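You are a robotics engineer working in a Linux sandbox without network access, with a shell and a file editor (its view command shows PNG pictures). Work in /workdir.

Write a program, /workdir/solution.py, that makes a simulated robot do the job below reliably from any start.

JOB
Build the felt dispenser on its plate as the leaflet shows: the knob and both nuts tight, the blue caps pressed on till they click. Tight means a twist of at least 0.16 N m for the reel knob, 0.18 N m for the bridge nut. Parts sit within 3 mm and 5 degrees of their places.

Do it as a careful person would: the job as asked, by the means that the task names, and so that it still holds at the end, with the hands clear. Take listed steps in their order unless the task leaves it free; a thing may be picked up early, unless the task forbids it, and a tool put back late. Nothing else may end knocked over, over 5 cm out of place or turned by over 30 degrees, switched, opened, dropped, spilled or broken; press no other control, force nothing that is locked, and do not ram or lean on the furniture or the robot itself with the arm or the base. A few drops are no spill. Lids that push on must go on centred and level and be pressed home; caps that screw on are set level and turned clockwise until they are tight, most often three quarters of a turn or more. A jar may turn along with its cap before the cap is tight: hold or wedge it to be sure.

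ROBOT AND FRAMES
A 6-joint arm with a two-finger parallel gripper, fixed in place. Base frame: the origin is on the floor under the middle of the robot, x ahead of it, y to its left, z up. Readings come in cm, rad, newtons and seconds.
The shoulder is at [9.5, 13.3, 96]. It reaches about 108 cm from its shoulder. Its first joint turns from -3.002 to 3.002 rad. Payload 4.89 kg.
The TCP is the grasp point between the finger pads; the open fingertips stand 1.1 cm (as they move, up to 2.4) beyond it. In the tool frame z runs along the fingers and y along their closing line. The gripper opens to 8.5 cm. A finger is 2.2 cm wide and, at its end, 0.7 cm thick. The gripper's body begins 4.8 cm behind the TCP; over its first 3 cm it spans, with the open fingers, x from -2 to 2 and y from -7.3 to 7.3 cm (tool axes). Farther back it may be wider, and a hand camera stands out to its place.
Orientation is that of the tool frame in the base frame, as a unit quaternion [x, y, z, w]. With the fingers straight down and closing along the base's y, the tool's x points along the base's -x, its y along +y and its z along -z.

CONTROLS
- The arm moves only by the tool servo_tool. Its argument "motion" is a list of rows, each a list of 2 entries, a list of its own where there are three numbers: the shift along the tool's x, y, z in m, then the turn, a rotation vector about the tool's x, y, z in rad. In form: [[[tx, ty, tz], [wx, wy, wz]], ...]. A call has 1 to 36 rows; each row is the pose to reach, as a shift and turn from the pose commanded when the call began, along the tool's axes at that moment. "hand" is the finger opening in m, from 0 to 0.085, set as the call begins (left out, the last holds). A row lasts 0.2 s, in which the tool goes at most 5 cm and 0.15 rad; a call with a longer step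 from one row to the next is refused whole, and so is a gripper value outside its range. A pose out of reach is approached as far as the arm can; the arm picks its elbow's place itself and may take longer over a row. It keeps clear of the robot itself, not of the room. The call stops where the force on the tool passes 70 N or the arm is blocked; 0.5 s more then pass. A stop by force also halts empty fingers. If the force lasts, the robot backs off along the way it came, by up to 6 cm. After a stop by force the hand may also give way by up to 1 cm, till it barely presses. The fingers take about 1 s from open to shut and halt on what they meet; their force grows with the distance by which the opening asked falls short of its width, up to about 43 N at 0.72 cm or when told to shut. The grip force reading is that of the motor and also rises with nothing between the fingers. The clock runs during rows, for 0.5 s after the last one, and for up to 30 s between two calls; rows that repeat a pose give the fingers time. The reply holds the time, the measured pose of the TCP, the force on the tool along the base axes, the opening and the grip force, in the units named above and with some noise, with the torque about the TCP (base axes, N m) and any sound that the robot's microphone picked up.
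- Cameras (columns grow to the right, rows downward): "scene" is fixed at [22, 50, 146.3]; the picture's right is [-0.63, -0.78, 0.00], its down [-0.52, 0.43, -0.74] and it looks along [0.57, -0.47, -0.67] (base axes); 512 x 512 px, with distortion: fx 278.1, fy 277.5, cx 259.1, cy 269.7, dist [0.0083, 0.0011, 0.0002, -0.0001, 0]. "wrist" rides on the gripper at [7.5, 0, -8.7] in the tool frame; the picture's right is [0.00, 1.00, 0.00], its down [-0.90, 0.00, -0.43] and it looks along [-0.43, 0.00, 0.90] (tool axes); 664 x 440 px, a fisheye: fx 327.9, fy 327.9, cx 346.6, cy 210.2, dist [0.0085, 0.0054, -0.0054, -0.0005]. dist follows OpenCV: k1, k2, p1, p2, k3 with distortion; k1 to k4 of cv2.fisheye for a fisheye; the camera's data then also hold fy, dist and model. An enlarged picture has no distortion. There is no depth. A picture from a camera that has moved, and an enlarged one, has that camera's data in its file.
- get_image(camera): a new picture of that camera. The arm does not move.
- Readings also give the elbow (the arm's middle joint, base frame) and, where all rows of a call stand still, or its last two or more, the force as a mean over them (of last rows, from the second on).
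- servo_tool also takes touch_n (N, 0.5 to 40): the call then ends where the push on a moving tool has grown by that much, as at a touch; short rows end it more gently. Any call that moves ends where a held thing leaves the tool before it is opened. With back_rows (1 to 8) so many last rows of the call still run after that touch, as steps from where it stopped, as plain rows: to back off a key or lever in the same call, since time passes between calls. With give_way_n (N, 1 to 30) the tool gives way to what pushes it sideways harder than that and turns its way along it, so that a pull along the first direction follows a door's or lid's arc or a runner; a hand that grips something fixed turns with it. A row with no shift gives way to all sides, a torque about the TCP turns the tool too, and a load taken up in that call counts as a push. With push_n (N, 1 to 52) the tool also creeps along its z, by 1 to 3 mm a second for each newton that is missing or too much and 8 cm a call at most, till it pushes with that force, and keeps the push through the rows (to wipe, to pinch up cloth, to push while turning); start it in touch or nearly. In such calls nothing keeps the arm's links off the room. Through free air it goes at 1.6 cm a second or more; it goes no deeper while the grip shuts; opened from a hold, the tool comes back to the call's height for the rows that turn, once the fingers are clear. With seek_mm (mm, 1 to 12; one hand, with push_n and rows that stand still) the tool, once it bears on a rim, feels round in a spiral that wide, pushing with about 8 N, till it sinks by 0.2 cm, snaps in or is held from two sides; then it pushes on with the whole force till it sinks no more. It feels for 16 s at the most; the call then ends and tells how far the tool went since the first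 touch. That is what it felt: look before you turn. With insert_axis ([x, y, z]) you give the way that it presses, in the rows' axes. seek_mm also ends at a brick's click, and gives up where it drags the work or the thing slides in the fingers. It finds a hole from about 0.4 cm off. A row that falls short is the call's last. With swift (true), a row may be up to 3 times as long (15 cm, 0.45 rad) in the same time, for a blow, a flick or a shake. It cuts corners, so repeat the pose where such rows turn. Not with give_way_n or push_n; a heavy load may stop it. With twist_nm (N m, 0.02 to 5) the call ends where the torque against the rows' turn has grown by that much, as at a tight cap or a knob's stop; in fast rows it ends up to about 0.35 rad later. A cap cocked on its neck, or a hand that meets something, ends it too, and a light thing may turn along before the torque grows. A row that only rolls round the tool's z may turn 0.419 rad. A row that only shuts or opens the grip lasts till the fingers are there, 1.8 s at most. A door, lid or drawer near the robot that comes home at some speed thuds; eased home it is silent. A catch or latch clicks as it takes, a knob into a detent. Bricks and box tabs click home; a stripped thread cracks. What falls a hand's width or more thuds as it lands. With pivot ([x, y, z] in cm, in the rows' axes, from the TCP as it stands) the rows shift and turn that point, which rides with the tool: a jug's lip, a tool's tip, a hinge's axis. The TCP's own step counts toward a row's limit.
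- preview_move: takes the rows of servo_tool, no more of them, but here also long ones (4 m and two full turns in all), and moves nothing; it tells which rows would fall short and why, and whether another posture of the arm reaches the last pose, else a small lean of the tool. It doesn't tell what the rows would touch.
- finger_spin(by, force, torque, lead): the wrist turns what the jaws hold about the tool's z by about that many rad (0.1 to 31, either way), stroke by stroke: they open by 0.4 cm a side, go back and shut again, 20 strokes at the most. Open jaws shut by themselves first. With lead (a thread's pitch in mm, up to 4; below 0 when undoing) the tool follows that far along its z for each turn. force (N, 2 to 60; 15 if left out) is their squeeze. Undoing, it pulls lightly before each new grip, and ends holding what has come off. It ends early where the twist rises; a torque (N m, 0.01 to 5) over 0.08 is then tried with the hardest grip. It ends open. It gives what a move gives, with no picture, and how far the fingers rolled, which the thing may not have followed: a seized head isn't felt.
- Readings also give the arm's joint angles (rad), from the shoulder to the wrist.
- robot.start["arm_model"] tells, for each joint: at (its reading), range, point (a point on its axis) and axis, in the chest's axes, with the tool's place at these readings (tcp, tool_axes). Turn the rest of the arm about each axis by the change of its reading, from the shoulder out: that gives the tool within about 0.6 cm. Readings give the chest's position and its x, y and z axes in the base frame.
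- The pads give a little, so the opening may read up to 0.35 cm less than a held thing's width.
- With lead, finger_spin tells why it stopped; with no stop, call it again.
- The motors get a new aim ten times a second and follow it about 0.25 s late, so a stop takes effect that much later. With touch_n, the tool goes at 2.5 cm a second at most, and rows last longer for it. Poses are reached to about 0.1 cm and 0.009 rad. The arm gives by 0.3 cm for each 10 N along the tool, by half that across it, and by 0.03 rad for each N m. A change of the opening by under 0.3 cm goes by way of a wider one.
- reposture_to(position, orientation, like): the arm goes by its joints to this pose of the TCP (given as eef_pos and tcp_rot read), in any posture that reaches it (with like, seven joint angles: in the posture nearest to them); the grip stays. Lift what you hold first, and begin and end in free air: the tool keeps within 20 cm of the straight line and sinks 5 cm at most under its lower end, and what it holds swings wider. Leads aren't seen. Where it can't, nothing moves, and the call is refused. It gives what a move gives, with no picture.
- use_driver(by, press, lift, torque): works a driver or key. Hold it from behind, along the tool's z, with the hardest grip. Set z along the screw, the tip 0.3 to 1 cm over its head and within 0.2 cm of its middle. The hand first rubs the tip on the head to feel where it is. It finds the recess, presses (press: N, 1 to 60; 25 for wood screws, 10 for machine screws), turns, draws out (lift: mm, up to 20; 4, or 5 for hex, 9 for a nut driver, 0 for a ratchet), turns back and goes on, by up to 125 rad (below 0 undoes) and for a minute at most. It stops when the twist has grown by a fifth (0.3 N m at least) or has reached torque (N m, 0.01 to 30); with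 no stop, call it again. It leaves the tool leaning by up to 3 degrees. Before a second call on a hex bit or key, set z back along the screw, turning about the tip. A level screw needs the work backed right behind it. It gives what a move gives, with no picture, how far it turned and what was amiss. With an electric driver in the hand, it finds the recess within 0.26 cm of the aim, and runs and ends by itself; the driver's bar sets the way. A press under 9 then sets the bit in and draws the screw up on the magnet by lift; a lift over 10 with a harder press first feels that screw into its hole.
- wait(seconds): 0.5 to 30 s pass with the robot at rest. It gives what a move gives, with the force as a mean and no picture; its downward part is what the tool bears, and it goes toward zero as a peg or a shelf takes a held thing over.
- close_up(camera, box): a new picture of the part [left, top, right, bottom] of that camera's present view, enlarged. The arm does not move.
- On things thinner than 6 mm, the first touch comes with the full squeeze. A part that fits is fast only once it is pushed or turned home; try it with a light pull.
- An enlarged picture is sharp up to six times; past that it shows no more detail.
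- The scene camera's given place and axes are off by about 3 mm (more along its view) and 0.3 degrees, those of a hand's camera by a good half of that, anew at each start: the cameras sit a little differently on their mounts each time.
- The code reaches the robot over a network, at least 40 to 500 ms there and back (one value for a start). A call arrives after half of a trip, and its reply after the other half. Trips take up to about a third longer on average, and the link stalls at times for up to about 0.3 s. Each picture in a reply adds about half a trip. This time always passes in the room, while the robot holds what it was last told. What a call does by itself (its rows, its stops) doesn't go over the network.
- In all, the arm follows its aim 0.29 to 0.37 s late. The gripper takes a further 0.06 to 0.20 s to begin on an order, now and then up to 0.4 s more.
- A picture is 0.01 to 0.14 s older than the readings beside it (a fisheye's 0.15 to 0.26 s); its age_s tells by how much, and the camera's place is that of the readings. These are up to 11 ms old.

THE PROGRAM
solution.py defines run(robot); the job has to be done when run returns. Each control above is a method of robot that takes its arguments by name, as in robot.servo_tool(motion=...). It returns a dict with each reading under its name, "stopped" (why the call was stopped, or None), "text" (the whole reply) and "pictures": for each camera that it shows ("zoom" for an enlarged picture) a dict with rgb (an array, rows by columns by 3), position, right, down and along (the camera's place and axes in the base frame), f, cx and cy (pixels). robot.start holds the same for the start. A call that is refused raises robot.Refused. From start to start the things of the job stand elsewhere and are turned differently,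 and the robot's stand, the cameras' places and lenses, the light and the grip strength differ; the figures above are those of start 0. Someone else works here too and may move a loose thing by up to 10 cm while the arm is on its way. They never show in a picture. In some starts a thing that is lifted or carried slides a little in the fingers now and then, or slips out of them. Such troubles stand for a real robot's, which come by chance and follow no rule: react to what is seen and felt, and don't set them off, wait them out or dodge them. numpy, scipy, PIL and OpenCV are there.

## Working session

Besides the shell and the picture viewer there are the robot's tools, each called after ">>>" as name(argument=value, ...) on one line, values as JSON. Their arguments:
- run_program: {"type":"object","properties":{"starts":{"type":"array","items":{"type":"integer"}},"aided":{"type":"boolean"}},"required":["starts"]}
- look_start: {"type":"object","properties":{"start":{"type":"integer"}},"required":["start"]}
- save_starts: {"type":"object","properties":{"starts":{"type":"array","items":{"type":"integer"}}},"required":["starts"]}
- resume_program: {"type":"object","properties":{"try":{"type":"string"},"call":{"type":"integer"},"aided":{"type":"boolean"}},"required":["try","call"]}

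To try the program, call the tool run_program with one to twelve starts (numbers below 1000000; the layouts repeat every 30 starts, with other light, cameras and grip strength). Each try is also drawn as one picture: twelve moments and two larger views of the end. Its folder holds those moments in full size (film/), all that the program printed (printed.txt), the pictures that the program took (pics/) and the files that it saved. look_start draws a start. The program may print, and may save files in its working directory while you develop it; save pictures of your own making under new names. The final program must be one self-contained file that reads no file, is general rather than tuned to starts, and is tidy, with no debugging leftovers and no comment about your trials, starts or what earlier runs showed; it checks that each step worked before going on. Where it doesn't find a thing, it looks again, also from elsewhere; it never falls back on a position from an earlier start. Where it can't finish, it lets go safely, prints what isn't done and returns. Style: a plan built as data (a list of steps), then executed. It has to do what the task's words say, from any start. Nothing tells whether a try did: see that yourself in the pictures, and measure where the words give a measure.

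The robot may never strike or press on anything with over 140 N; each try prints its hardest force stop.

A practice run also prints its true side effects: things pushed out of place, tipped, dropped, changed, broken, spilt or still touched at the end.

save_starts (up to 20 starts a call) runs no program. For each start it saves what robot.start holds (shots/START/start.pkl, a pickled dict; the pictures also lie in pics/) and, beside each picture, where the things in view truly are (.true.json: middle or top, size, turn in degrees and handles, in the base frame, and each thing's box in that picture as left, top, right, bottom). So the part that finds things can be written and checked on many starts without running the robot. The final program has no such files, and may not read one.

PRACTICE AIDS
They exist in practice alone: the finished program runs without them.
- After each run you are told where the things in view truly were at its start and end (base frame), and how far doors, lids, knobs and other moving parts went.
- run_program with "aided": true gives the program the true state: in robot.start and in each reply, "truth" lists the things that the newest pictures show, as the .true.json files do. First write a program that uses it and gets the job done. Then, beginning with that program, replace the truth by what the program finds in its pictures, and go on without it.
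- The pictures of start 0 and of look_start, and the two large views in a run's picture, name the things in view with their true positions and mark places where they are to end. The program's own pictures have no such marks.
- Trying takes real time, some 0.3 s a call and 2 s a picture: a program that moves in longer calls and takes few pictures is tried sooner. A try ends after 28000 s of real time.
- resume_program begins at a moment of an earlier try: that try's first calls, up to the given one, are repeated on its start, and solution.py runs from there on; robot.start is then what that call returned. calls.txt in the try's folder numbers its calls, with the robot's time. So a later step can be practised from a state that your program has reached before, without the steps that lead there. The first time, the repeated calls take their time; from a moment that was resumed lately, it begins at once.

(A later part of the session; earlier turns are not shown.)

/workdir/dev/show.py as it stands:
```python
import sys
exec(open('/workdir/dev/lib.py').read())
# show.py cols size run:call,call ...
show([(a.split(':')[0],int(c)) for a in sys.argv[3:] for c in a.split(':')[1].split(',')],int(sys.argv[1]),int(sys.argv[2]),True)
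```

>>> run_program(starts=[31,34,39,30,6,7,8,10,11,12,43,14])

```text
start 31: the program ran to its end; ended at 1010 s after 312 calls; force stops 0; side effects: none; picture: runs/014_start31/film.png
truly, at the start (base frame, cm): ratchet wheel middle [26.8, -45.3, 75.0], turned -103.0 degrees; pawl middle [66.0, -47.3, 75.4], turned 55.0 degrees; reel flange middle [55.6, -37.9, 75.3], turned -174.0 degrees; reel flange middle [72.0, -32.0, 75.3], turned 28.0 degrees; felt reel middle [59.8, -17.0, 75.1], turned 154.0 degrees; guide roller middle [46.7, -61.0, 75.5], turned 161.0 degrees; spacer middle [53.0, -57.3, 76.5], turned -50.0 degrees; guide roller middle [6.1, -75.6, 75.5], turned 108.0 degrees; spacer middle [21.1, -70.7, 76.5], turned 136.0 degrees; knurled roller middle [40.9, -64.0, 75.5], turned 48.0 degrees; pinch roller middle [17.0, -84.0, 75.5], turned 13.0 degrees; bridge bar middle [34.5, -94.2, 74.6], turned 152.0 degrees; reel knob middle [75.4, -42.4, 75.5], turned -39.0 degrees; axle cap middle [-3.3, -76.2, 74.8], turned 92.0 degrees; bridge nut middle [29.4, -67.5, 75.0], turned -154.0 degrees; axle cap middle [23.0, -91.9, 74.8], turned 15.0 degrees
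truly, at the end (base frame, cm): pawl middle [38.6, -46.1, 78.4], turned 28.0 degrees; reel flange middle [44.2, -46.4, 82.8], turned 176.0 degrees; reel flange middle [44.2, -46.3, 80.3], turned 9.0 degrees; guide roller middle [28.4, -59.3, 80.4], turned -155.0 degrees; spacer middle [29.9, -51.8, 79.5], turned -45.0 degrees; guide roller middle [42.0, -55.5, 80.4], turned -157.0 degrees; spacer middle [38.7, -60.6, 79.5], turned 166.0 degrees; knurled roller middle [35.5, -57.3, 80.4], turned 48.0 degrees; pinch roller middle [33.1, -55.0, 80.4], turned 47.0 degrees; bridge bar middle [34.3, -56.2, 82.6], turned -135.0 degrees; reel knob middle [44.2, -46.3, 85.6], turned -38.0 degrees; axle cap middle [42.1, -55.5, 82.8], turned 144.0 degrees; bridge nut middle [38.7, -60.6, 84.2], turned 87.0 degrees; axle cap middle [28.4, -59.3, 82.8], turned 47.0 degrees; bridge nut middle [29.9, -51.8, 84.2], turned 126.0 degrees; leaflet middle [64.7, -69.0, 87.3], turned -135.0 degrees

start 34: the program ran to its end; ended at 931 s after 293 calls; force stops 0; side effects: ff nut0 on the floor; picture: runs/014_start34/film.png
truly, at the start (base frame, cm): ratchet wheel middle [76.0, 37.9, 75.0], turned 112.0 degrees; pawl middle [49.4, 34.3, 75.4], turned 60.0 degrees; reel flange middle [67.7, 26.1, 75.3], turned 2.0 degrees; reel flange middle [63.2, 41.9, 75.3], turned -94.0 degrees; felt reel middle [49.9, 24.5, 75.1], turned 140.0 degrees; guide roller middle [76.1, -8.0, 75.5], turned 110.0 degrees; spacer middle [63.9, -24.5, 76.5], turned -65.0 degrees; guide roller middle [53.7, -14.0, 75.5], turned 95.0 degrees; spacer middle [60.5, -15.5, 76.5], turned -161.0 degrees; knurled roller middle [66.5, -18.3, 75.5], turned 44.0 degrees; pinch roller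 middle [48.2, -16.5, 75.5], turned -58.0 degrees; bridge bar middle [80.5, -15.7, 74.6], turned 90.0 degrees; reel knob middle [69.3, 2.8, 75.5], turned 152.0 degrees; axle cap middle [77.8, -33.2, 74.8], turned -49.0 degrees; bridge nut middle [63.0, -31.2, 75.0], turned -128.0 degrees; axle cap middle [68.3, -32.3, 74.8], turned -9.0 degrees
truly, at the end (base frame, cm): pawl middle [54.8, 9.7, 78.4], turned 73.0 degrees; reel flange middle [59.0, 13.5, 80.3], turned -18.0 degrees; reel flange middle [59.0, 13.5, 82.8], turned -121.0 degrees; guide roller middle [64.0, 5.5, 80.4], turned 71.0 degrees; spacer middle [65.2, -0.5, 79.5], turned -39.0 degrees; guide roller middle [57.0, -6.8, 80.4], turned 95.0 degrees; spacer middle [52.8, -0.5, 79.5], turned -146.0 degrees; knurled roller middle [60.7, -0.5, 80.4], turned 59.0 degrees; pinch roller middle [57.3, -0.5, 80.4], turned -37.0 degrees; bridge bar middle [59.0, -0.5, 82.6], turned 90.0 degrees; reel knob middle [59.0, 13.5, 85.6], turned 124.0 degrees; axle cap middle [64.0, 5.5, 82.8], turned -24.0 degrees; bridge nut middle [-10.6, -40.4, 1.3], turned 77.0 degrees; axle cap middle [57.0, -6.8, 82.8], turned 16.0 degrees; bridge nut middle [65.2, -0.5, 84.2], turned -86.0 degrees; leaflet middle [93.5, 9.6, 87.3], turned -87.0 degrees

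start 39: the program ran to its end; ended at 993 s after 307 calls; force stops 0; side effects: none; picture: runs/014_start39/film.png
truly, at the start (base frame, cm): ratchet wheel middle [57.6, -30.7, 75.0], turned 52.0 degrees; pawl middle [83.0, -20.6, 75.4], turned 141.0 degrees; reel flange middle [68.2, -35.8, 75.3], turned -109.0 degrees; reel flange middle [89.2, -30.0, 75.3], turned 49.0 degrees; felt reel middle [93.2, -47.0, 75.1], turned 55.0 degrees; guide roller middle [29.0, -82.7, 75.5], turned 33.0 degrees; spacer middle [20.7, -71.8, 76.5], turned -151.0 degrees; guide roller middle [61.8, -63.4, 75.5], turned 140.0 degrees; spacer middle [31.5, -60.1, 76.5], turned -25.0 degrees; knurled roller middle [39.5, -45.5, 75.5], turned -131.0 degrees; pinch roller middle [38.1, -77.3, 75.5], turned 165.0 degrees; bridge bar middle [43.9, -83.0, 74.6], turned -44.0 degrees; reel knob middle [65.0, -55.6, 75.5], turned 99.0 degrees; axle cap middle [31.1, -72.9, 74.8], turned -43.0 degrees; bridge nut middle [27.6, -57.3, 75.0], turned 25.0 degrees; axle cap middle [36.4, -65.1, 74.8], turned -135.0 degrees
truly, at the end (base frame, cm): pawl middle [52.7, -46.0, 78.4], turned 28.0 degrees; reel flange middle [58.3, -46.3, 80.3], turned -128.0 degrees; reel flange middle [58.3, -46.3, 82.8], turned 24.0 degrees; guide roller middle [56.2, -55.5, 80.4], turned 13.0 degrees; spacer middle [44.0, -51.9, 79.5], turned -122.0 degrees; guide roller middle [42.6, -59.3, 80.4], turned 100.0 degrees; spacer middle [52.9, -60.6, 79.5], turned -10.0 degrees; knurled roller middle [49.6, -57.4, 80.4], turned -126.0 degrees; pinch roller middle [47.2, -55.1, 80.4], turned -175.0 degrees; bridge bar middle [48.4, -56.3, 82.6], turned 45.0 degrees; reel knob middle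 [58.3, -46.3, 85.6], turned 91.0 degrees; axle cap middle [56.2, -55.5, 82.8], turned -24.0 degrees; bridge nut middle [44.1, -51.8, 84.2], turned 23.0 degrees; axle cap middle [42.6, -59.3, 82.8], turned -105.0 degrees; bridge nut middle [52.8, -60.6, 84.2], turned -177.0 degrees; leaflet middle [75.3, -76.9, 87.3], turned -143.0 degrees

start 30: the program ran to its end; ended at 1122 s after 337 calls; force stops 0; side effects: none; picture: runs/014_start30/film.png
truly, at the start (base frame, cm): ratchet wheel middle [54.3, 7.7, 75.0], turned 51.0 degrees; pawl middle [84.0, 17.4, 75.4], turned -86.0 degrees; reel flange middle [64.7, 18.6, 75.3], turned 172.0 degrees; reel flange middle [78.2, 32.0, 75.3], turned 152.0 degrees; felt reel middle [95.9, 23.0, 75.1], turned -4.0 degrees; guide roller middle [75.4, -33.2, 75.5], turned 12.0 degrees; spacer middle [76.1, -45.8, 76.5], turned -89.0 degrees; guide roller middle [59.6, -45.5, 75.5], turned 12.0 degrees; spacer middle [54.0, -33.5, 76.5], turned 145.0 degrees; knurled roller middle [55.2, -13.1, 75.5], turned 165.0 degrees; pinch roller middle [75.9, -21.0, 75.5], turned 124.0 degrees; bridge bar middle [90.7, -37.1, 74.6], turned 172.0 degrees; reel knob middle [59.6, 28.8, 75.5], turned -120.0 degrees; axle cap middle [59.8, -22.5, 74.8], turned 178.0 degrees; bridge nut middle [65.5, -37.2, 75.0], turned 178.0 degrees; axle cap middle [63.1, -27.8, 74.8], turned -34.0 degrees
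truly, at the end (base frame, cm): pawl middle [64.9, -0.3, 78.4], turned 70.0 degrees; reel flange middle [69.0, 3.5, 80.3], turned 159.0 degrees; reel flange middle [69.0, 3.5, 82.8], turned 132.0 degrees; guide roller middle [67.0, -16.8, 80.4], turned 72.0 degrees; spacer middle [75.2, -10.5, 79.5], turned -55.0 degrees; guide roller middle [74.0, -4.5, 80.4], turned 2.0 degrees; spacer middle [62.8, -10.5, 79.5], turned -179.0 degrees; knurled roller middle [70.6, -10.5, 80.4], turned -180.0 degrees; pinch roller middle [67.3, -10.5, 80.4], turned 39.0 degrees; bridge bar middle [68.9, -10.5, 82.6], turned -91.0 degrees; reel knob middle [69.0, 3.5, 85.6], turned -112.0 degrees; axle cap middle [67.0, -16.8, 82.8], turned -102.0 degrees; bridge nut middle [62.8, -10.5, 84.2], turned -177.0 degrees; axle cap middle [74.0, -4.5, 82.8], turned -11.0 degrees; bridge nut middle [75.2, -10.5, 84.2], turned -15.0 degrees; leaflet middle [99.2, -5.8, 87.3], turned -88.0 degrees

start 6: the program ran to its end; ended at 1133 s after 302 calls; force stops 0; side effects: none; picture: runs/014_start6/film.png
truly, at the start (base frame, cm): ratchet wheel middle [85.8, 18.3, 75.0], turned 83.0 degrees; pawl middle [78.4, 21.6, 75.4], turned 123.0 degrees; reel flange middle [81.7, 36.0, 75.3], turned -56.0 degrees; reel flange middle [59.0, 37.2, 75.3], turned -59.0 degrees; felt reel middle [82.3, 0.7, 75.1], turned -65.0 degrees; guide roller middle [60.5, -49.2, 75.5], turned 26.0 degrees; spacer middle [54.8, -4.6, 76.5], turned -178.0 degrees; guide roller middle [74.9, -40.0, 75.5], turned -126.0 degrees; spacer middle [75.0, -26.1, 76.5], turned 77.0 degrees; knurled roller middle [87.8, -33.9, 75.5], turned 136.0 degrees; pinch roller middle [86.4, -23.3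, 75.5], turned 62.0 degrees; bridge bar middle [68.6, -19.2, 74.6], turned -97.0 degrees; reel knob middle [85.1, 26.1, 75.5], turned -111.0 degrees; axle cap middle [57.3, -17.8, 74.8], turned 109.0 degrees; bridge nut middle [65.5, -33.5, 75.0], turned 10.0 degrees; axle cap middle [68.7, -41.4, 74.8], turned 16.0 degrees
truly, at the end (base frame, cm): pawl middle [64.9, 4.7, 78.4], turned 72.0 degrees; reel flange middle [69.0, 8.6, 82.8], turned -82.0 degrees; reel flange middle [69.0, 8.5, 80.3], turned -94.0 degrees; felt reel middle [69.0, 8.4, 80.4], turned -60.0 degrees; guide roller middle [67.0, -11.8, 80.4], turned 21.0 degrees; spacer middle [62.8, -5.5, 79.5], turned -173.0 degrees; guide roller middle [74.0, 0.5, 80.4], turned -146.0 degrees; spacer middle [75.2, -5.5, 79.5], turned 92.0 degrees; knurled roller middle [70.7, -5.5, 80.4], turned 156.0 degrees; pinch roller middle [67.4, -5.5, 80.4], turned 77.0 degrees; bridge bar middle [69.0, -5.4, 82.6], turned -90.0 degrees; reel knob middle [69.0, 8.5, 85.6], turned -114.0 degrees; axle cap middle [74.0, 0.5, 82.8], turned 122.0 degrees; bridge nut middle [62.8, -5.5, 84.2], turned 17.0 degrees; axle cap middle [67.0, -11.8, 82.8], turned 46.0 degrees; bridge nut middle [75.2, -5.5, 84.2], turned -110.0 degrees

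start 7: the program ran to its end; ended at 1135 s after 322 calls; force stops 0; side effects: none; picture: runs/014_start7/film.png
truly, at the start (base frame, cm): ratchet wheel middle [56.8, 27.6, 75.0], turned -12.0 degrees; pawl middle [62.3, 43.6, 75.4], turned 144.0 degrees; reel flange middle [74.6, 25.6, 75.3], turned -110.0 degrees; reel flange middle [69.7, 53.8, 75.3], turned 86.0 degrees; felt reel middle [83.5, 44.1, 75.1], turned 82.0 degrees; guide roller middle [56.8, -17.5, 75.5], turned -85.0 degrees; spacer middle [79.8, 4.1, 76.5], turned 148.0 degrees; guide roller middle [51.9, 6.1, 75.5], turned -90.0 degrees; spacer middle [77.7, -30.7, 76.5], turned 112.0 degrees; knurled roller middle [50.3, -32.7, 75.5], turned 161.0 degrees; pinch roller middle [66.2, -32.5, 75.5], turned -111.0 degrees; bridge bar middle [64.5, -20.8, 74.6], turned 11.0 degrees; reel knob middle [80.1, 9.5, 75.5], turned -25.0 degrees; axle cap middle [78.8, -14.5, 74.8], turned 153.0 degrees; bridge nut middle [72.1, -16.2, 75.0], turned 10.0 degrees; axle cap middle [74.6, -12.1, 74.8], turned -179.0 degrees
truly, at the end (base frame, cm): pawl middle [59.9, 9.7, 78.4], turned 73.0 degrees; reel flange middle [64.0, 13.5, 82.8], turned -135.0 degrees; reel flange middle [64.0, 13.5, 80.3], turned 48.0 degrees; guide roller middle [69.0, 5.5, 80.4], turned -115.0 degrees; spacer middle [70.3, -0.5, 79.5], turned 142.0 degrees; guide roller middle [62.0, -6.8, 80.4], turned -140.0 degrees; spacer middle [57.8, -0.5, 79.5], turned 131.0 degrees; knurled roller middle [65.6, -0.5, 80.4], turned -169.0 degrees; pinch roller middle [62.4, -0.5, 80.4], turned -91.0 degrees; bridge bar middle [64.1, -0.5, 82.6], turned 90.0 degrees; reel knob middle [64.0, 13.5, 85.6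], turned -79.0 degrees; axle cap middle [62.0, -6.8, 82.8], turned 158.0 degrees; bridge nut middle [57.8, -0.5, 84.2], turned -5.0 degrees; axle cap middle [69.0, 5.5, 82.8], turned -139.0 degrees; bridge nut middle [70.2, -0.5, 84.2], turned 17.0 degrees; leaflet middle [99.5, 0.1, 87.3], turned -79.0 degrees

start 8: the program ran to its end; ended at 1251 s after 306 calls; force stops 0; side effects: none; picture: runs/014_start8/film.png
truly, at the start (base frame, cm): ratchet wheel middle [56.1, 38.5, 75.0], turned -94.0 degrees; pawl middle [39.6, 4.2, 75.4], turned -77.0 degrees; reel flange middle [72.5, 24.0, 75.3], turned 136.0 degrees; reel flange middle [56.2, 16.1, 75.3], turned 169.0 degrees; felt reel middle [44.6, 20.8, 75.1], turned -21.0 degrees; guide roller middle [46.8, -49.9, 75.5], turned -74.0 degrees; spacer middle [40.9, -5.7, 76.5], turned 66.0 degrees; guide roller middle [59.0, -26.1, 75.5], turned 34.0 degrees; spacer middle [65.1, -52.4, 76.5], turned -130.0 degrees; knurled roller middle [40.5, -11.5, 75.5], turned 112.0 degrees; pinch roller middle [57.1, -40.4, 75.5], turned 38.0 degrees; bridge bar middle [70.3, -38.1, 74.6], turned 6.0 degrees; reel knob middle [71.3, 6.2, 75.5], turned 150.0 degrees; axle cap middle [70.3, -21.1, 74.8], turned 115.0 degrees; bridge nut middle [65.5, -26.2, 75.0], turned -124.0 degrees; axle cap middle [58.5, -60.0, 74.8], turned -8.0 degrees
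truly, at the end (base frame, cm): pawl middle [49.9, -5.2, 78.4], turned 72.0 degrees; reel flange middle [54.0, -1.5, 82.8], turned 121.0 degrees; reel flange middle [54.0, -1.5, 80.3], turned 169.0 degrees; guide roller middle [59.0, -9.5, 80.4], turned -83.0 degrees; spacer middle [47.8, -15.4, 79.5], turned 71.0 degrees; guide roller middle [52.0, -21.8, 80.4], turned -107.0 degrees; spacer middle [60.2, -15.5, 79.5], turned -95.0 degrees; knurled roller middle [55.6, -15.4, 80.4], turned 145.0 degrees; pinch roller middle [52.3, -15.4, 80.4], turned 73.0 degrees; bridge bar middle [54.0, -15.4, 82.6], turned 90.0 degrees; reel knob middle [54.0, -1.5, 85.6], turned 167.0 degrees; axle cap middle [59.0, -9.5, 82.8], turned 121.0 degrees; bridge nut middle [60.2, -15.5, 84.2], turned -102.0 degrees; axle cap middle [52.0, -21.8, 82.8], turned 32.0 degrees; bridge nut middle [47.8, -15.5, 84.2], turned 94.0 degrees; leaflet middle [87.7, -11.7, 87.3], turned -88.0 degrees

start 10: the program ran to its end; ended at 1110 s after 307 calls; force stops 0; side effects: none; picture: runs/014_start10/film.png
truly, at the start (base frame, cm): ratchet wheel middle [0.6, 80.9, 75.0], turned 23.0 degrees; pawl middle [15.0, 66.4, 75.4], turned -43.0 degrees; reel flange middle [29.5, 74.4, 75.3], turned -47.0 degrees; reel flange middle [15.8, 77.4, 75.3], turned 49.0 degrees; felt reel middle [33.6, 92.6, 75.1], turned -18.0 degrees; guide roller middle [70.0, 38.8, 75.5], turned -123.0 degrees; spacer middle [74.5, 33.7, 76.5], turned -101.0 degrees; guide roller middle [40.6, 35.5, 75.5], turned -90.0 degrees; spacer middle [61.0, 43.6, 76.5], turned -145.0 degrees; knurled roller middle [52.2, 59.9, 75.5], turned -109.0 degrees; pinch roller middle [55.5, 39.1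, 75.5], turned -92.0 degrees; bridge bar middle [76.8, 47.0, 74.6], turned -82.0 degrees; reel knob middle [27.5, 86.7, 75.5], turned -59.0 degrees; axle cap middle [54.3, 32.4, 74.8], turned -28.0 degrees; bridge nut middle [55.3, 26.5, 75.0], turned -152.0 degrees; axle cap middle [67.3, 23.2, 74.8], turned -7.0 degrees
truly, at the end (base frame, cm): pawl middle [35.5, 56.2, 78.4], turned 117.0 degrees; reel flange middle [35.8, 61.9, 80.3], turned -73.0 degrees; reel flange middle [35.8, 61.9, 82.8], turned 19.0 degrees; guide roller middle [44.9, 59.8, 80.4], turned -153.0 degrees; spacer middle [50.0, 56.4, 79.5], turned -81.0 degrees; guide roller middle [48.6, 46.1, 80.4], turned -85.0 degrees; spacer middle [41.2, 47.6, 79.5], turned -135.0 degrees; knurled roller middle [46.8, 53.2, 80.4], turned -109.0 degrees; pinch roller middle [44.4, 50.8, 80.4], turned -82.0 degrees; bridge bar middle [45.7, 52.0, 82.6], turned -45.0 degrees; reel knob middle [35.7, 61.9, 85.6], turned -69.0 degrees; axle cap middle [44.9, 59.8, 82.8], turned -12.0 degrees; bridge nut middle [41.2, 47.6, 84.2], turned -147.0 degrees; axle cap middle [48.6, 46.1, 82.8], turned 18.0 degrees; bridge nut middle [50.0, 56.4, 84.2], turned -175.0 degrees; leaflet middle [64.3, 79.1, 87.3], turned -38.0 degrees

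start 11: the program ran to its end; ended at 1132 s after 309 calls; force stops 0; side effects: ff cap0 on the floor; picture: runs/014_start11/film.png
truly, at the start (base frame, cm): ratchet wheel middle [60.6, 33.1, 75.0], turned 165.0 degrees; pawl middle [51.4, 25.3, 75.4], turned -17.0 degrees; reel flange middle [66.6, 17.1, 75.3], turned -160.0 degrees; reel flange middle [48.7, 15.4, 75.3], turned -13.0 degrees; felt reel middle [78.5, 17.2, 75.1], turned 87.0 degrees; guide roller middle [70.7, -5.5, 75.5], turned -18.0 degrees; spacer middle [49.5, -14.6, 76.5], turned 74.0 degrees; guide roller middle [75.8, -45.3, 75.5], turned 154.0 degrees; spacer middle [63.0, -23.7, 76.5], turned 90.0 degrees; knurled roller middle [45.4, -2.4, 75.5], turned 22.0 degrees; pinch roller middle [59.9, -34.9, 75.5], turned -168.0 degrees; bridge bar middle [52.3, -31.2, 74.6], turned 9.0 degrees; reel knob middle [74.3, 6.3, 75.5], turned -1.0 degrees; axle cap middle [63.2, -29.4, 74.8], turned -169.0 degrees; bridge nut middle [45.9, -42.4, 75.0], turned -107.0 degrees; axle cap middle [54.8, -44.1, 74.8], turned 3.0 degrees
truly, at the end (base frame, cm): pawl middle [54.8, -0.3, 78.4], turned 73.0 degrees; reel flange middle [59.0, 3.6, 80.3], turned -180.0 degrees; reel flange middle [59.0, 3.6, 82.8], turned -33.0 degrees; guide roller middle [64.0, -4.5, 80.4], turned -68.0 degrees; spacer middle [52.8, -10.4, 79.5], turned 70.0 degrees; guide roller middle [57.0, -16.8, 80.4], turned 179.0 degrees; spacer middle [65.2, -10.5, 79.5], turned 105.0 degrees; knurled roller middle [60.7, -10.5, 80.4], turned 22.0 degrees; pinch roller middle [57.3, -10.5, 80.4], turned -143.0 degrees; bridge bar middle [59.0, -10.5, 82.6], turned 90.0 degrees; reel knob middle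 [59.0, 3.5, 85.6], turned 4.0 degrees; bridge nut middle [52.8, -10.5, 84.2], turned 102.0 degrees; axle cap middle [64.0, -4.5, 82.8], turned 38.0 degrees; bridge nut middle [65.2, -10.5, 84.2], turned 110.0 degrees

start 12: the program ran to its end; ended at 999 s after 295 calls; force stops 0; side effects: none; picture: runs/014_start12/film.png
truly, at the start (base frame, cm): ratchet wheel middle [42.3, 32.2, 75.0], turned -128.0 degrees; pawl middle [52.3, 45.9, 75.4], turned 67.0 degrees; reel flange middle [43.5, 20.0, 75.3], turned 28.0 degrees; reel flange middle [66.3, 37.3, 75.3], turned 10.0 degrees; felt reel middle [61.4, 23.9, 75.1], turned -30.0 degrees; guide roller middle [49.4, -25.6, 75.5], turned -32.0 degrees; spacer middle [42.2, -6.8, 76.5], turned 142.0 degrees; guide roller middle [41.5, -21.5, 75.5], turned -42.0 degrees; spacer middle [46.7, -17.3, 76.5], turned -79.0 degrees; knurled roller middle [60.6, -31.1, 75.5], turned 119.0 degrees; pinch roller middle [58.2, -42.0, 75.5], turned 171.0 degrees; bridge bar middle [64.7, -20.4, 74.6], turned -85.0 degrees; reel knob middle [79.9, 27.4, 75.5], turned 176.0 degrees; axle cap middle [41.5, -32.1, 74.8], turned -30.0 degrees; bridge nut middle [67.6, 3.9, 75.0], turned -144.0 degrees; axle cap middle [42.4, -28.2, 74.8], turned -168.0 degrees
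truly, at the end (base frame, cm): pawl middle [49.8, 4.8, 78.4], turned 73.0 degrees; reel flange middle [54.0, 8.6, 80.3], turned 3.0 degrees; reel flange middle [54.0, 8.5, 82.8], turned -16.0 degrees; guide roller middle [52.0, -11.8, 80.4], turned -47.0 degrees; spacer middle [47.8, -5.4, 79.5], turned 151.0 degrees; guide roller middle [59.0, 0.5, 80.4], turned -61.0 degrees; spacer middle [60.2, -5.5, 79.5], turned -24.0 degrees; knurled roller middle [55.7, -5.4, 80.4], turned 149.0 degrees; pinch roller middle [52.4, -5.5, 80.4], turned -149.0 degrees; bridge bar middle [54.1, -5.5, 82.6], turned -90.0 degrees; reel knob middle [54.0, 8.5, 85.6], turned -120.0 degrees; axle cap middle [52.0, -11.8, 82.8], turned 11.0 degrees; bridge nut middle [60.2, -5.5, 84.2], turned -166.0 degrees; axle cap middle [59.0, 0.5, 82.8], turned -108.0 degrees; bridge nut middle [47.8, -5.5, 84.2], turned -116.0 degrees; leaflet middle [85.0, 0.3, 87.3], turned -86.0 degrees

start 43: the program ran to its end; ended at 1072 s after 310 calls; force stops 0; side effects: none; picture: runs/014_start43/film.png
truly, at the start (base frame, cm): ratchet wheel middle [58.2, -32.0, 75.0], turned 50.0 degrees; pawl middle [63.5, -57.0, 75.4], turned -47.0 degrees; reel flange middle [67.3, -45.6, 75.3], turned 146.0 degrees; reel flange middle [71.1, -17.0, 75.3], turned -66.0 degrees; felt reel middle [74.9, -31.9, 75.1], turned 24.0 degrees; guide roller middle [42.4, -76.2, 75.5], turned 4.0 degrees; spacer middle [44.4, -69.1, 76.5], turned 138.0 degrees; guide roller middle [33.4, -46.1, 75.5], turned -35.0 degrees; spacer middle [36.2, -78.9, 76.5], turned 97.0 degrees; knurled roller middle [54.0, -65.2, 75.5], turned -103.0 degrees; pinch roller middle [25.0, -88.5, 75.5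], turned 166.0 degrees; bridge bar middle [13.6, -72.3, 74.6], turned -13.0 degrees; reel knob middle [83.0, -56.8, 75.5], turned 124.0 degrees; axle cap middle [5.5, -86.8, 74.8], turned -44.0 degrees; bridge nut middle [29.8, -80.0, 75.0], turned 126.0 degrees; axle cap middle [23.0, -54.6, 74.8], turned 10.0 degrees
truly, at the end (base frame, cm): pawl middle [42.1, -49.6, 78.4], turned 28.0 degrees; reel flange middle [47.7, -49.8, 80.3], turned 137.0 degrees; reel flange middle [47.8, -49.8, 82.8], turned -101.0 degrees; guide roller middle [32.0, -62.8, 80.4], turned -21.0 degrees; spacer middle [33.5, -55.4, 79.5], turned 148.0 degrees; guide roller middle [45.6, -59.0, 80.4], turned -70.0 degrees; spacer middle [42.2, -64.1, 79.5], turned 117.0 degrees; knurled roller middle [39.0, -60.9, 80.4], turned -98.0 degrees; pinch roller middle [36.7, -58.6, 80.4], turned -164.0 degrees; bridge bar middle [37.9, -59.8, 82.6], turned 45.0 degrees; reel knob middle [47.7, -49.9, 85.6], turned 139.0 degrees; axle cap middle [32.0, -62.8, 82.8], turned -4.0 degrees; bridge nut middle [33.4, -55.4, 84.2], turned 133.0 degrees; axle cap middle [45.6, -59.0, 82.8], turned 30.0 degrees; bridge nut middle [42.2, -64.1, 84.2], turned 165.0 degrees; leaflet middle [62.8, -84.7, 87.3], turned -126.0 degrees

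start 14: the program ran to its end; ended at 1175 s after 286 calls; force stops 0; side effects: none; picture: runs/014_start14/film.png
truly, at the start (base frame, cm): ratchet wheel middle [42.2, 50.7, 75.0], turned 71.0 degrees; pawl middle [53.5, 53.3, 75.4], turned -26.0 degrees; reel flange middle [51.9, 29.7, 75.3], turned 139.0 degrees; reel flange middle [66.2, 51.6, 75.3], turned -117.0 degrees; felt reel middle [67.8, 2.6, 75.1], turned 174.0 degrees; guide roller middle [59.5, -16.3, 75.5], turned -168.0 degrees; spacer middle [40.7, -24.3, 76.5], turned 81.0 degrees; guide roller middle [50.2, -25.7, 75.5], turned 136.0 degrees; spacer middle [41.5, 5.9, 76.5], turned 171.0 degrees; knurled roller middle [49.6, -15.8, 75.5], turned 141.0 degrees; pinch roller middle [68.9, -12.8, 75.5], turned 90.0 degrees; bridge bar middle [74.0, -17.8, 74.6], turned 4.0 degrees; reel knob middle [69.8, 25.6, 75.5], turned 10.0 degrees; axle cap middle [63.4, -29.6, 74.8], turned 81.0 degrees; bridge nut middle [40.8, -3.1, 75.0], turned -164.0 degrees; axle cap middle [57.7, -22.2, 74.8], turned 16.0 degrees
truly, at the end (base frame, cm): ratchet wheel middle [54.0, 13.5, 78.0], turned 21.0 degrees; pawl middle [49.9, 9.7, 78.4], turned 73.0 degrees; reel flange middle [54.0, 13.5, 80.3], turned 110.0 degrees; reel flange middle [54.0, 13.5, 82.8], turned -152.0 degrees; felt reel middle [54.1, 13.5, 80.4], turned 179.0 degrees; guide roller middle [52.0, -6.8, 80.4], turned -153.0 degrees; spacer middle [60.2, -0.5, 79.5], turned 115.0 degrees; guide roller middle [59.0, 5.5, 80.4], turned 132.0 degrees; spacer middle [47.8, -0.5, 79.5], turned 166.0 degrees; knurled roller middle [55.7, -0.5, 80.4], turned 162.0 degrees; pinch roller middle [52.4, -0.5, 80.4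], turned 100.0 degrees; bridge bar middle [54.1, -0.5, 82.6], turned 90.0 degrees; reel knob middle [54.0, 13.5, 85.6], turned 7.0 degrees; axle cap middle [52.0, -6.8, 82.8], turned 106.0 degrees; bridge nut middle [47.8, -0.5, 84.2], turned 177.0 degrees; axle cap middle [59.0, 5.5, 82.8], turned 40.0 degrees
```

```bash
cd /workdir; cat > dev/rep.py <<'EOF'
import sys,glob,re
import numpy as np
def nums(s): return [float(x) for x in re.findall(r'-?\d+\.\d*|-?\d+',s)]
for d in sorted(glob.glob(f'/workdir/runs/{sys.argv[1]}_*')):
    print('==',d.split('/')[-1]); cur=''
    for l in open(d+'/dbg.txt'):
        l=l.rstrip(); m=re.match(r'(\[\d+ \d+s\]) +(\S+)(.*)',l)
        if not m:
            if 'Error' in l or 'Unfinished' in l: print('    ',l)
            continue
        t,k,rest=m.groups(); n=nums(rest); show=False
        if k=='grip':
            cur=rest.split('[')[0].strip(); show=len(n)<8 or any(n[4:7]) or n[2]<.3
        elif k=='near': show=n[2]<.65 or max(map(abs,n[:2]))>.3
        elif k=='held': show=max(map(abs,n[:3]))>.17 or max(map(abs,n[3:5]))>1.2 or n[6]<.7
        elif k=='down': show=n[2]>.15 or max(map(abs,n[3:6]))>10
        elif k=='check': show=abs(n[2])>.17 or n[4]<.62 or (abs(n[3])>1.5 and 'knob' not in cur)
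        elif k=='done': show='False' in rest
        elif k=='plate': show=n[-1]<.8
        elif k=='leaflet': show='None' in rest
        elif k=='loose': show=rest.count('(')!=17; rest=' %d'%rest.count('(')
        elif k=='press': show='snap' not in rest
        elif k=='spin': show=bool(re.search('heard|crack',rest)) or ('rolled' in rest and not re.search(r'[\d.] +(the twist at the wrist rose to the torque asked for)? ?\| fingers',rest))
        elif k in('closed','hover','touch','---'): show=False
        else: show=True
        if show: print('  ',t,cur,'|',k,rest[:int(sys.argv[2]) if len(sys.argv)>2 else 170])
EOF
python3 dev/rep.py 014
```

```text
== 014_start10
   [83 172s] felt reel | grip  felt reel [-31.6  21.2] 0.22 [ 4.73 -0.24  0.    0.    1.2 ]
   [88 187s] felt reel | aside  [-23.   10.   -0.1]
   [172 508s] spacer | near  [0.02 0.03] 0.6
   [207 581s] bridge bar | down  [0.06 0.02 0.2 ] [-1.6 -0.9  6.3] False
   [208 598s] bridge bar | seek  [-0.    0.09  0.22] [-0.5 -1.1  7.7]  | the tool went since the first touch: [-0.04, 0.1, -0.02]
   [209 599s] bridge bar | down  [0.1  0.04 0.2 ] [-1.2 -0.5 14.1] False
   [210 609s] bridge bar | seek  [-0.08 -0.02  0.16] [ 1.  -0.1  0.9] stopped in row 10: it sank and bears again, or is held from two sides; the commanded pose is now the measured one | the tool went si
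   [212 615s] bridge bar | seek  [0.09 0.05 0.19] [ 0.1 -0.8 -0.6] stopped in row 10: it sank and bears again, or is held from two sides; the commanded pose is now the measured one | the tool went since
   [213 616s] bridge bar | down  [0.1  0.04 0.19] [-1.7 -0.6  5.8] False
   [307 1110s] axle cap | cpu  18 wall 619
== 014_start11
   [54 92s] pawl | held  [0.09 0.03 0.16] [0.  2.1 1.3] 0.98 1.75
   [114 184s] reel knob | held  [-0.    0.02  0.2 ] [ 0.1 -0.4 -1.9] 0.95 3.18
   [171 428s] spacer | grip  spacer [10.5 -8.8] 0.43 [0.02 0.   0.   0.8  1.2 ]
   [194 466s] bridge bar | held  [0.02 0.03 0.22] [-0.9  0.1 -0.2] 1.0 2.38
   [217 823s] bridge nut | done  False [0.02 0.02 0.42]
   [233 1017s] bridge nut | spin  [-0.01  0.04  0.6 ] 3.91 it turns too hard, or the strokes slip, at about 0.27 N m | fingers rolled: 6.929 | strokes: 5
   [233 1017s] bridge nut | done  False [-0.01  0.04  0.6 ]
   [274 1081s] axle cap | ~  {} stopped in row 12: the held thing left the tool; the commanded pose is now the measured one | heard: thud, thud
   [274 1081s] axle cap | LOST  at [-0.5  5.1 16.4] 0.0 stopped in row 12: the held thing left the tool; the commanded pose is now the measured one | heard: thud, thud
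   [293 1110s] axle cap | lost  axle cap
   [309 1132s] axle cap | Traceback  (most recent call last):
         raise Unfinished(f"no {kind.name} was found")
     <run_path>.Unfinished: no axle cap was found
   [309 1132s] axle cap | cpu  17 wall 643
== 014_start12
   [30 48s]  | loose  16
   [176 479s] spacer | held  [0.01 0.   0.5 ] [-0.3 -0.   0. ] 0.74 1.75
   [194 511s] bridge bar | down  [ 0.11 -0.12  1.2 ] [0.9 1.2 0.2] True
   [195 516s] bridge bar | seek  [ 0.09 -0.05 -0.  ] [ 1.   0.6 -0.6] stopped in row 10: it sank and bears again, or is held from two sides; the commanded pose is now the measured one | the tool went si
   [295 999s] axle cap | cpu  16 wall 560
== 014_start14
   [286 1175s] axle cap | cpu  16 wall 617
== 014_start30
   [61 113s] pawl | check  [0.03 0.02 0.02] -3.2 1.0
   [78 142s] felt reel | grip  felt reel [-26.6  28.5] 0.28 [ 2.57 -0.12  0.    0.    1.2 ]
   [85 159s] felt reel | aside  [-27.   18.   -0.1]
   [101 194s] felt reel | down  [-0.11  0.24  2.19] [-0.3  0.1  1.1] True
   [102 201s] felt reel | seek  [-0.09 -0.04 -0.07] [ 0.  -0.1 -0.1] stopped in row 10: it sank and bears again, or is held from two sides; the commanded pose is now the measured one | the tool went si
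   [143 435s] pinch roller | grip  pinch roller [16.6  6.9] 0.4 [ 1.52  0.   -0.5   0.    1.2 ]
   [169 482s] knurled roller | down  [0.04 0.02 3.64] [-1.1 -0.9 -1.7] True
   [170 486s] knurled roller | seek  [-0.08 -0.03 -0.01] [ 0.8 -0.3 -0.9] stopped in row 10: it sank and bears again, or is held from two sides; the commanded pose is now the measured one | the tool went si
   [177 496s] spacer | near  [0.03 0.01] 0.64
   [208 554s] bridge bar | grip  bridge bar [33.2 21.1] 0.25 [ 1.43 -0.24  0.    0.    1.2 ]
   [214 567s] bridge bar | aside  [43.   4.  -0.1]
   [233 604s] bridge bar | down  [ 0.06 -0.11  2.27] [ 0.5  0.2 -0.4] True
   [234 622s] bridge bar | seek  [-0.11 -0.01 -0.19] [ 2.  -2.7  7.6]  | the tool went since the first touch: [-0.1, 0.06, -0.11]
   [284 1026s] guide roller | down  [ 0.18 -0.01  3.06] [-0.6  1.3  0.6] True
   [285 1032s] guide roller | seek  [0.01 0.03 0.03] [ 0.3  1.2 -0.3] stopped in row 10: it sank and bears again, or is held from two sides; the commanded pose is now the measured one | the tool went since
   [301 1058s] guide roller | down  [0.19 0.01 3.06] [0.8 0.  0.5] True
   [302 1064s] guide roller | seek  [-0.05 -0.01  0.  ] [-0.8 -0.1  1.3] stopped in row 10: it sank and bears again, or is held from two sides; the commanded pose is now the measured one | the tool went si
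   [329 1110s] axle cap | held  [-0.02 -0.01 -0.23] [0.  0.4 0. ] 0.96 1.77
   [337 1122s] axle cap | cpu  17 wall 641
== 014_start31
   [100 168s] reel flange | down  [ 0.05 -0.23  2.54] [-0.5  1.7  0.1] True
   [101 175s] reel flange | seek  [-0.05 -0.04 -0.06] [-0.4  1.   0.3] stopped in row 10: it sank and bears again, or is held from two sides; the commanded pose is now the measured one | the tool went si
   [182 468s] spacer | check  [-0.   -0.01 -0.04] -0.0 0.58
   [185 473s] bridge bar | grip  bridge bar [32.3 26.5] 0.18 [4.22 0.48 0.   0.   1.2 ]
   [190 482s] bridge bar | aside  [27.  12.  -0.1]
   [285 963s] axle cap | grip  axle cap [38.7 16.6] 0.28 [ 1.06 -0.12  0.    0.    1.2 ]
   [290 974s] axle cap | aside  [31.  10.  -0.1]
   [312 1010s] axle cap | cpu  18 wall 569
== 014_start34
   [107 211s] reel knob | near  [ 0.04 -0.  ] 0.64
   [111 220s] reel knob | aside  [-21.    6.   -0.1]
   [159 481s] knurled roller | check  [0.01 0.02 0.  ] -0.0 0.61
   [199 563s] bridge bar | down  [ 0.08 -0.07  1.16] [-1.3  0.   0. ] True
   [200 570s] bridge bar | seek  [-0.08 -0.03 -0.14] [ 0.6  0.  -0.4] stopped in row 10: it sank and bears again, or is held from two sides; the commanded pose is now the measured one | the tool went si
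   [234 816s] bridge nut | spin  [0.29 0.08 0.98] 0.01 the grip shut on nothing | heard: thud, thud | fingers rolled: 2.967 | strokes: 2
   [234 816s] bridge nut | done  False [0.29 0.08 0.98]
   [237 820s] bridge nut | check  [-0.03  0.02  0.57] 0.0 0.13
   [293 930s] axle cap | cpu  17 wall 511
== 014_start39
   [77 134s] felt reel | grip  felt reel [-33.7  24.2] 0.26 [-0.45  0.36  0.    0.    1.2 ]
   [83 145s] felt reel | aside  [-27.   10.   -0.1]
   [198 500s] bridge bar | grip  bridge bar [26.8 15.9] 0.52 [ 3.94  0.   -1.5   0.    1.2 ]
   [307 993s] axle cap | cpu  17 wall 548
== 014_start43
   [88 164s] felt reel | down  [0.11 0.06 2.25] [0.9 0.1 1.3] True
   [89 169s] felt reel | seek  [-0.05  0.04 -0.01] [-0.3 -0.7  1.5] stopped in row 10: it sank and bears again, or is held from two sides; the commanded pose is now the measured one | the tool went si
   [109 204s] reel knob | grip  reel knob [-29.5  29.6] 0.22 [ 3.12 -0.24  0.    0.    1.2 ]
   [115 218s] reel knob | aside  [-27.   18.   -0.1]
   [211 551s] bridge bar | down  [-0.07  0.02  1.14] [0.3 0.4 0. ] True
   [212 557s] bridge bar | seek  [ 0.04 -0.03 -0.07] [ 0.1 -0.6  1. ] stopped in row 10: it sank and bears again, or is held from two sides; the commanded pose is now the measured one | the tool went si
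   [310 1072s] axle cap | cpu  16 wall 614
== 014_start6
   [192 484s] bridge bar | grip  bridge bar [19.9  0.2] 0.55 [6.17 0.   1.5  0.   1.2 ]
   [302 1133s] axle cap | cpu  18 wall 610
== 014_start7
   [74 144s] reel flange | down  [ 0.28 -0.08  5.15] [-0.2 -0.3  0.9] True
   [75 151s] reel flange | seek  [-0.03  0.05 -0.05] [-0.8 -1.3  0.7] stopped in row 10: it sank and bears again, or is held from two sides; the commanded pose is now the measured one | the tool went si
   [207 564s] bridge bar | down  [-0.07 -0.06  1.13] [-0.9  0.4  2. ] True
   [208 568s] bridge bar | seek  [-0.01  0.03 -0.14] [-0.4  0.3  0.8] stopped in row 10: it sank and bears again, or is held from two sides; the commanded pose is now the measured one | the tool went si
   [260 1021s] guide roller | down  [0.19 0.15 3.1 ] [0.9 0.3 0.6] True
   [261 1026s] guide roller | seek  [0.06 0.02 0.  ] [-0.7  0.4  0.7] stopped in row 10: it sank and bears again, or is held from two sides; the commanded pose is now the measured one | the tool went since
   [293 1084s] axle cap | lost  axle cap
   [322 1135s] axle cap | cpu  16 wall 600
== 014_start8
   [65 131s] reel flange | near  [0.33 0.14] 0.04
   [110 219s] reel flange | lost  reel knob
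   [165 482s] spacer | near  [ 0.01 -0.02] 0.63
   [198 553s] bridge bar | held  [-0.05  0.02  0.27] [-0.6 -0.1  0.2] 1.0 2.4
   [246 1132s] guide roller | ~  {} stopped in row 13: the held thing left the tool; the commanded pose is now the measured one | heard: thud
   [246 1132s] guide roller | LOST  at [14.2  1.2 17.3] 0.02 stopped in row 13: the held thing left the tool; the commanded pose is now the measured one | heard: thud
   [264 1166s] guide roller | grip  guide roller [16.   5.7] 0.39 [ 1.54  0.   -0.5   0.    1.2 ]
   [283 1207s] axle cap | held  [-0.11  0.01  0.58] [ 0.4  0.  -0. ] 0.96 1.76
   [306 1250s] axle cap | cpu  18 wall 677
```

```bash
cd /workdir && for s in 34 11 8 14 6; do echo == $s; grep -B2 -A0 'touch \|spin ' runs/014_start$s/dbg.txt | grep -v '^--\|closed' | sed 's/the twist at the wrist rose to the torque asked for/TQ/; s/fingers rolled//' | cut -c1-130; done; for d in runs/014_*; do echo $d $(grep closed $d/dbg.txt | awk '{printf "%s ",$5}' | cut -c1-20) $(grep 'touch ' $d/dbg.txt | sed 's/.*touch \(\[[^]]*\]\).*/\1/' | tr -d '\n'); done
```

```text
== 34
[123 244s]    held [-0.02  0.03 -0.04] [-0.2 -0.8  2.3] 0.91 3.21
[124 246s]  hover 0.5 0.01 [-0.08  0.03 -0.03]
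[125 248s]  touch [ 0.02 -0.    0.74] [0.2 0.5 0.6]
[126 320s]  spin [-0.04 -0.    0.55] 4.8  | : 18.326 | strokes: 7
[127 387s]  spin [-0.03 -0.    0.4 ] 4.8  | : 15.708 | strokes: 6
[128 423s]  spin [-0.   -0.01  0.41] 4.8 TQ | : 3.334 | strokes: 4
[213 594s]    held [-0.02  0.01  0.  ] [ 0.3 -0.  -0. ] 0.89 2.6
[215 597s]  hover 0.5 0.0 [-0.02 -0.01  0.03]
[216 599s]  touch [-0.   -0.01  0.75] [-0.3  0.1 -0.5]
[217 667s]  spin [-0.04 -0.02  0.37] 3.9  | : 18.675 | strokes: 7
[218 732s]  spin [ 0.02 -0.04  0.16] 3.9  | : 15.708 | strokes: 6
[219 768s]  spin [ 0.01 -0.03  0.14] 3.9 TQ | : 3.473 | strokes: 4
[230 788s]    held [ 0.01  0.02 -0.01] [ 0.2  0.1 -0. ] 0.9 2.56
[232 791s]  hover 0.5 0.0 [ 0.04  0.01 -0.01]
[233 793s]  touch [0.05 0.01 0.81] [-1.3 -1.1 -1.4]
[234 816s]  spin [0.29 0.08 0.98] 0.01 the grip shut on nothing | heard: thud, thud | : 2.967 | strokes: 2
== 11
[114 184s]    held [-0.    0.02  0.2 ] [ 0.1 -0.4 -1.9] 0.95 3.18
[115 185s]  hover 0.5 0.02 [ 0.04  0.05 -0.05]
[116 186s]  touch [0.01 0.01 0.77] [-3.1 -0.9  1. ]
[117 253s]  spin [-0.05  0.    0.47] 4.8  | : 18.5 | strokes: 7
[118 317s]  spin [-0.05  0.02  0.17] 4.8  | : 15.708 | strokes: 6
[119 352s]  spin [0.   0.06 0.17] 4.83 TQ | : 3.159 | strokes: 4
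[210 489s]    held [ 0.03  0.02 -0.05] [0.2 0.1 0. ] 0.9 2.59
[211 491s]  hover 0.5 0.0 [ 0.02  0.02 -0.04]
[212 492s]  touch [0.11 0.02 1.13] [ 0.3 -0.2 -0.3]
[213 557s]  spin [0.01 0.04 0.78] 4.02  | : 18.675 | strokes: 7
[214 618s]  spin [0.02 0.03 0.63] 3.9  | : 15.708 | strokes: 6
[215 695s]  spin [0.05 0.1  0.56] 3.93  | : 11.449 | strokes: 8
[216 759s]  spin [0.02 0.03 0.45] 3.97  | : 13.614 | strokes: 6
[217 823s]  spin [0.02 0.02 0.42] 3.89  | : 8.186 | strokes: 7
[228 840s]    held [-0.    0.02  0.  ] [ 0.  -0.5 -0. ] 0.9 2.58
[229 841s]  hover 0.5 -0.0 [ 0.07  0.01 -0.02]
[230 842s]  touch [0.1  0.   1.03] [ 0.9 -0.1 -0.8]
[231 906s]  spin [-0.02  0.07  0.93] 3.89  | : 18.85 | strokes: 7
[232 968s]  spin [-0.03  0.07  0.66] 3.89  | : 15.708 | strokes: 6
[233 1017s]  spin [-0.01  0.04  0.6 ] 3.91 it turns too hard, or the strokes slip, at about 0.27 N m | : 6.929 | strokes: 5
== 8
[125 246s]    held [-0.02  0.   -0.07] [ 0.  -0.8  0.8] 0.92 3.47
[126 248s]  hover 0.5 -0.03 [ 0.06 -0.02  0.03]
[127 250s]  touch [-0.03 -0.    0.81] [ 0.7 -0.8  2.1]
[128 317s]  spin [-0.11  0.02  0.44] 5.13  | : 18.675 | strokes: 7
[129 382s]  spin [-0.16 -0.    0.18] 5.13  | : 15.708 | strokes: 6
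[130 419s]  spin [-0.06 -0.01  0.11] 5.13 TQ | : 3.159 | strokes: 4
[212 579s]    held [ 0.03  0.03 -0.05] [-0.5  0.  -0. ] 0.89 2.54
[213 581s]  hover 0.5 0.0 [-0.02 -0.06 -0.06]
[214 583s]  touch [-0.02  0.02  0.79] [ 0.8  0.  -0.5]
[215 649s]  spin [-0.04 -0.02  0.47] 3.98  | : 18.85 | strokes: 7
[216 712s]  spin [-0.   -0.    0.24] 3.88  | : 15.708 | strokes: 6
[217 786s]  spin [ 0.02 -0.08  0.15] 3.88 TQ | : 10.507 | strokes: 8
[228 805s]    held [ 0.04  0.01 -0.06] [-0.2  0.1  0. ] 0.91 2.56
[230 808s]  hover 0.5 0.0 [-0.02  0.03 -0.01]
[231 810s]  touch [-0.08 -0.01  0.76] [0.1 0.5 0.5]
[232 877s]  spin [-0.07 -0.01  0.53] 3.85  | : 19.024 | strokes: 7
[233 940s]  spin [-0.08  0.03  0.42] 3.85  | : 15.708 | strokes: 6
[234 1006s]  spin [0.   0.06 0.42] 3.91  | : 8.29 | strokes: 7
[235 1066s]  spin [-0.08  0.01  0.3 ] 3.99  | : 11.519 | strokes: 6
[236 1113s]  spin [-0.05 -0.    0.3 ] 3.86 TQ | : 4.241 | strokes: 5
== 14
[112 217s]    held [0.   0.02 0.01] [ 0.5 -0.7 -1.1] 0.85 3.23
[113 218s]  hover 0.5 -0.01 [ 0.06 -0.01 -0.01]
[114 220s]  touch [ 0.04 -0.05  0.77] [-0.4 -0.1 -0.1]
[115 291s]  spin [-0.06 -0.05  0.51] 4.82  | : 18.326 | strokes: 7
[116 359s]  spin [-0.07 -0.04  0.29] 4.82  | : 15.708 | strokes: 6
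[117 396s]  spin [-0.03 -0.03  0.24] 4.82 TQ | : 3.578 | strokes: 4
[199 548s]    held [-0.    0.03 -0.  ] [ 0.1 -0.1 -0. ] 0.9 2.62
[200 550s]  hover 0.5 -0.0 [0.03 0.01 0.02]
[201 552s]  touch [0.01 0.01 0.76] [-0.4 -0.1 -0.3]
[202 618s]  spin [-0.03 -0.03  0.52] 3.9  | : 18.675 | strokes: 7
[203 682s]  spin [0.06 0.01 0.2 ] 3.9  | : 15.708 | strokes: 6
[204 744s]  spin [-0.04  0.01  0.12] 3.98 TQ | : 7.365 | strokes: 7
[215 763s]    held [ 0.04  0.03 -0.03] [-0.1  0.1 -0. ] 0.84 2.59
[216 765s]  hover 0.5 -0.0 [ 0.01 -0.02 -0.  ]
[217 767s]  touch [-0.    0.03  0.77] [-0.2  0.   0.4]
[218 833s]  spin [-0.07 -0.01  0.47] 3.83  | : 18.675 | strokes: 7
[219 898s]  spin [-0.08  0.02  0.32] 3.87  | : 15.708 | strokes: 6
[220 961s]  spin [-0.14  0.01  0.27] 3.87  | : 9.442 | strokes: 7
[221 1028s]  spin [-0.14  0.03  0.15] 3.97  | : 12.409 | strokes: 6
[222 1064s]  spin [-0.13  0.02  0.14] 3.86 TQ | : 3.159 | strokes: 4
== 6
[122 207s]    held [-0.01  0.01 -0.02] [ 0.4 -0.3  0.3] 0.92 3.24
[123 209s]  hover 0.5 0.02 [0.   0.01 0.1 ]
[124 210s]  touch [ 0.02 -0.01  0.78] [0.3 1.3 0.2]
[125 279s]  spin [ 0.02 -0.02  0.55] 4.85  | : 18.5 | strokes: 7
[126 344s]  spin [-0.03  0.01  0.37] 4.85  | : 15.708 | strokes: 6
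[127 380s]  spin [-0.01  0.03  0.29] 4.85 TQ | : 3.159 | strokes: 4
[212 516s]    held [-0.04  0.03  0.04] [ 0.  -0.1 -0. ] 0.91 2.59
[213 517s]  hover 0.5 0.0 [-0.02 -0.02 -0.04]
[214 519s]  touch [0.01 0.01 0.76] [-2.6  1.2 -0.2]
[215 584s]  spin [0.05 0.03 0.47] 3.92  | : 18.5 | strokes: 7
[216 648s]  spin [0.03 0.01 0.23] 4.0  | : 15.708 | strokes: 6
[217 713s]  spin [0.04 0.06 0.19] 3.91  | : 8.43 | strokes: 7
[218 774s]  spin [0.1  0.01 0.1 ] 3.99  | : 13.614 | strokes: 5
[219 812s]  spin [-0.05  0.03  0.1 ] 3.93 TQ | : 3.316 | strokes: 4
[231 830s]    held [ 0.02  0.02 -0.02] [0.3 0.4 0. ] 0.88 2.58
[232 832s]  hover 0.5 0.0 [-0.07  0.   -0.12]
[233 833s]  touch [-0.05  0.03  0.74] [-0.1 -0.4 -0.5]
[234 901s]  spin [-0.11  0.03  0.44] 3.88  | : 18.675 | strokes: 7
[235 965s]  spin [-0.09  0.01  0.06] 3.88  | : 15.708 | strokes: 6
[236 1027s]  spin [-0.05  0.08  0.01] 3.88 TQ | : 7.871 | strokes: 6
runs/014_start10 36.4 29.6 36.8 37.2 [-0.01 0.06 0.82][-0.03 -0.01 0.77][ 0.02 -0.01 0.74]
runs/014_start11 25.1 24.7 25.3 24.2 [0.01 0.01 0.77][0.11 0.02 1.13][0.1 0. 1.03]
runs/014_start12 36.7 37.2 37.1 34.8 [0.02 0.02 0.78][-0.01 -0.01 0.76][-0.02 -0.04 0.76]
runs/014_start14 29.6 29.5 29.6 29.2 [ 0.04 -0.05 0.77][0.01 0.01 0.76][-0. 0.03 0.77]
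runs/014_start30 43.7 43.2 43.9 43.5 [0.02 0.01 0.78][-0.06 -0.03 0.75][-0.03 -0.04 0.75]
runs/014_start31 33.3 32.7 32.3 32.7 [ 0. -0.02 0.78][-0.01 0.05 1.1 ][-0.05 -0.04 0.78]
runs/014_start34 30.7 30.9 31.0 30.2 [ 0.02 -0. 0.74][-0. -0.01 0.75][0.05 0.01 0.81]
runs/014_start39 35.6 35.2 35.8 35.2 [-0.01 0. 0.77][-0.02 0.02 0.73][-0.02 0.02 0.72]
runs/014_start43 24.7 25.0 24.8 25.1 [ 0.02 -0.01 0.75][0.02 0.01 0.74][-0.04 0. 0.75]
runs/014_start6 21.8 16.7 22.1 22.4 [ 0.02 -0.01 0.78][0.01 0.01 0.76][-0.05 0.03 0.74]
runs/014_start7 26.4 26.8 26.6 26.2 [-0. 0. 0.73][-0.04 -0.01 0.76][ 0.02 -0.03 0.76]
runs/014_start8 22.2 21.9 22.1 21.6 [-0.03 -0. 0.81][-0.02 0.02 0.79][-0.08 -0.01 0.76]
```

```bash
cd /workdir && ls runs/014_start34/film; sed -n '229,237p' runs/014_start34/calls.txt; python3 dev/show.py 3 560 014_start34:230,237,213 014_start11:277 014_start8:249,264 2>&1 | tail -1; grep close_up runs/014_start11/calls.txt | awk '$1>270' | head -3;  grep close_up runs/014_start8/calls.txt | awk '$1>244' | head -3
```

```text
00_0s.png
01_27s.png
02_64s.png
03_92s.png
04_121s.png
05_152s.png
06_194s.png
07_244s.png
08_447s.png
09_553s.png
10_771s.png
11_931s.png
229 787.6 s servo_tool
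230 788.0 s close_up
231 789.7 s servo_tool
232 791.1 s servo_tool
233 793.0 s servo_tool
234 816.1 s finger_spin
235 818.0 s servo_tool
236 819.8 s servo_tool
237 820.2 s close_up
271 1073.5 s close_up
277 1085.0 s close_up
279 1088.3 s close_up
249 1137.7 s close_up
251 1140.5 s close_up
253 1143.5 s close_up
```

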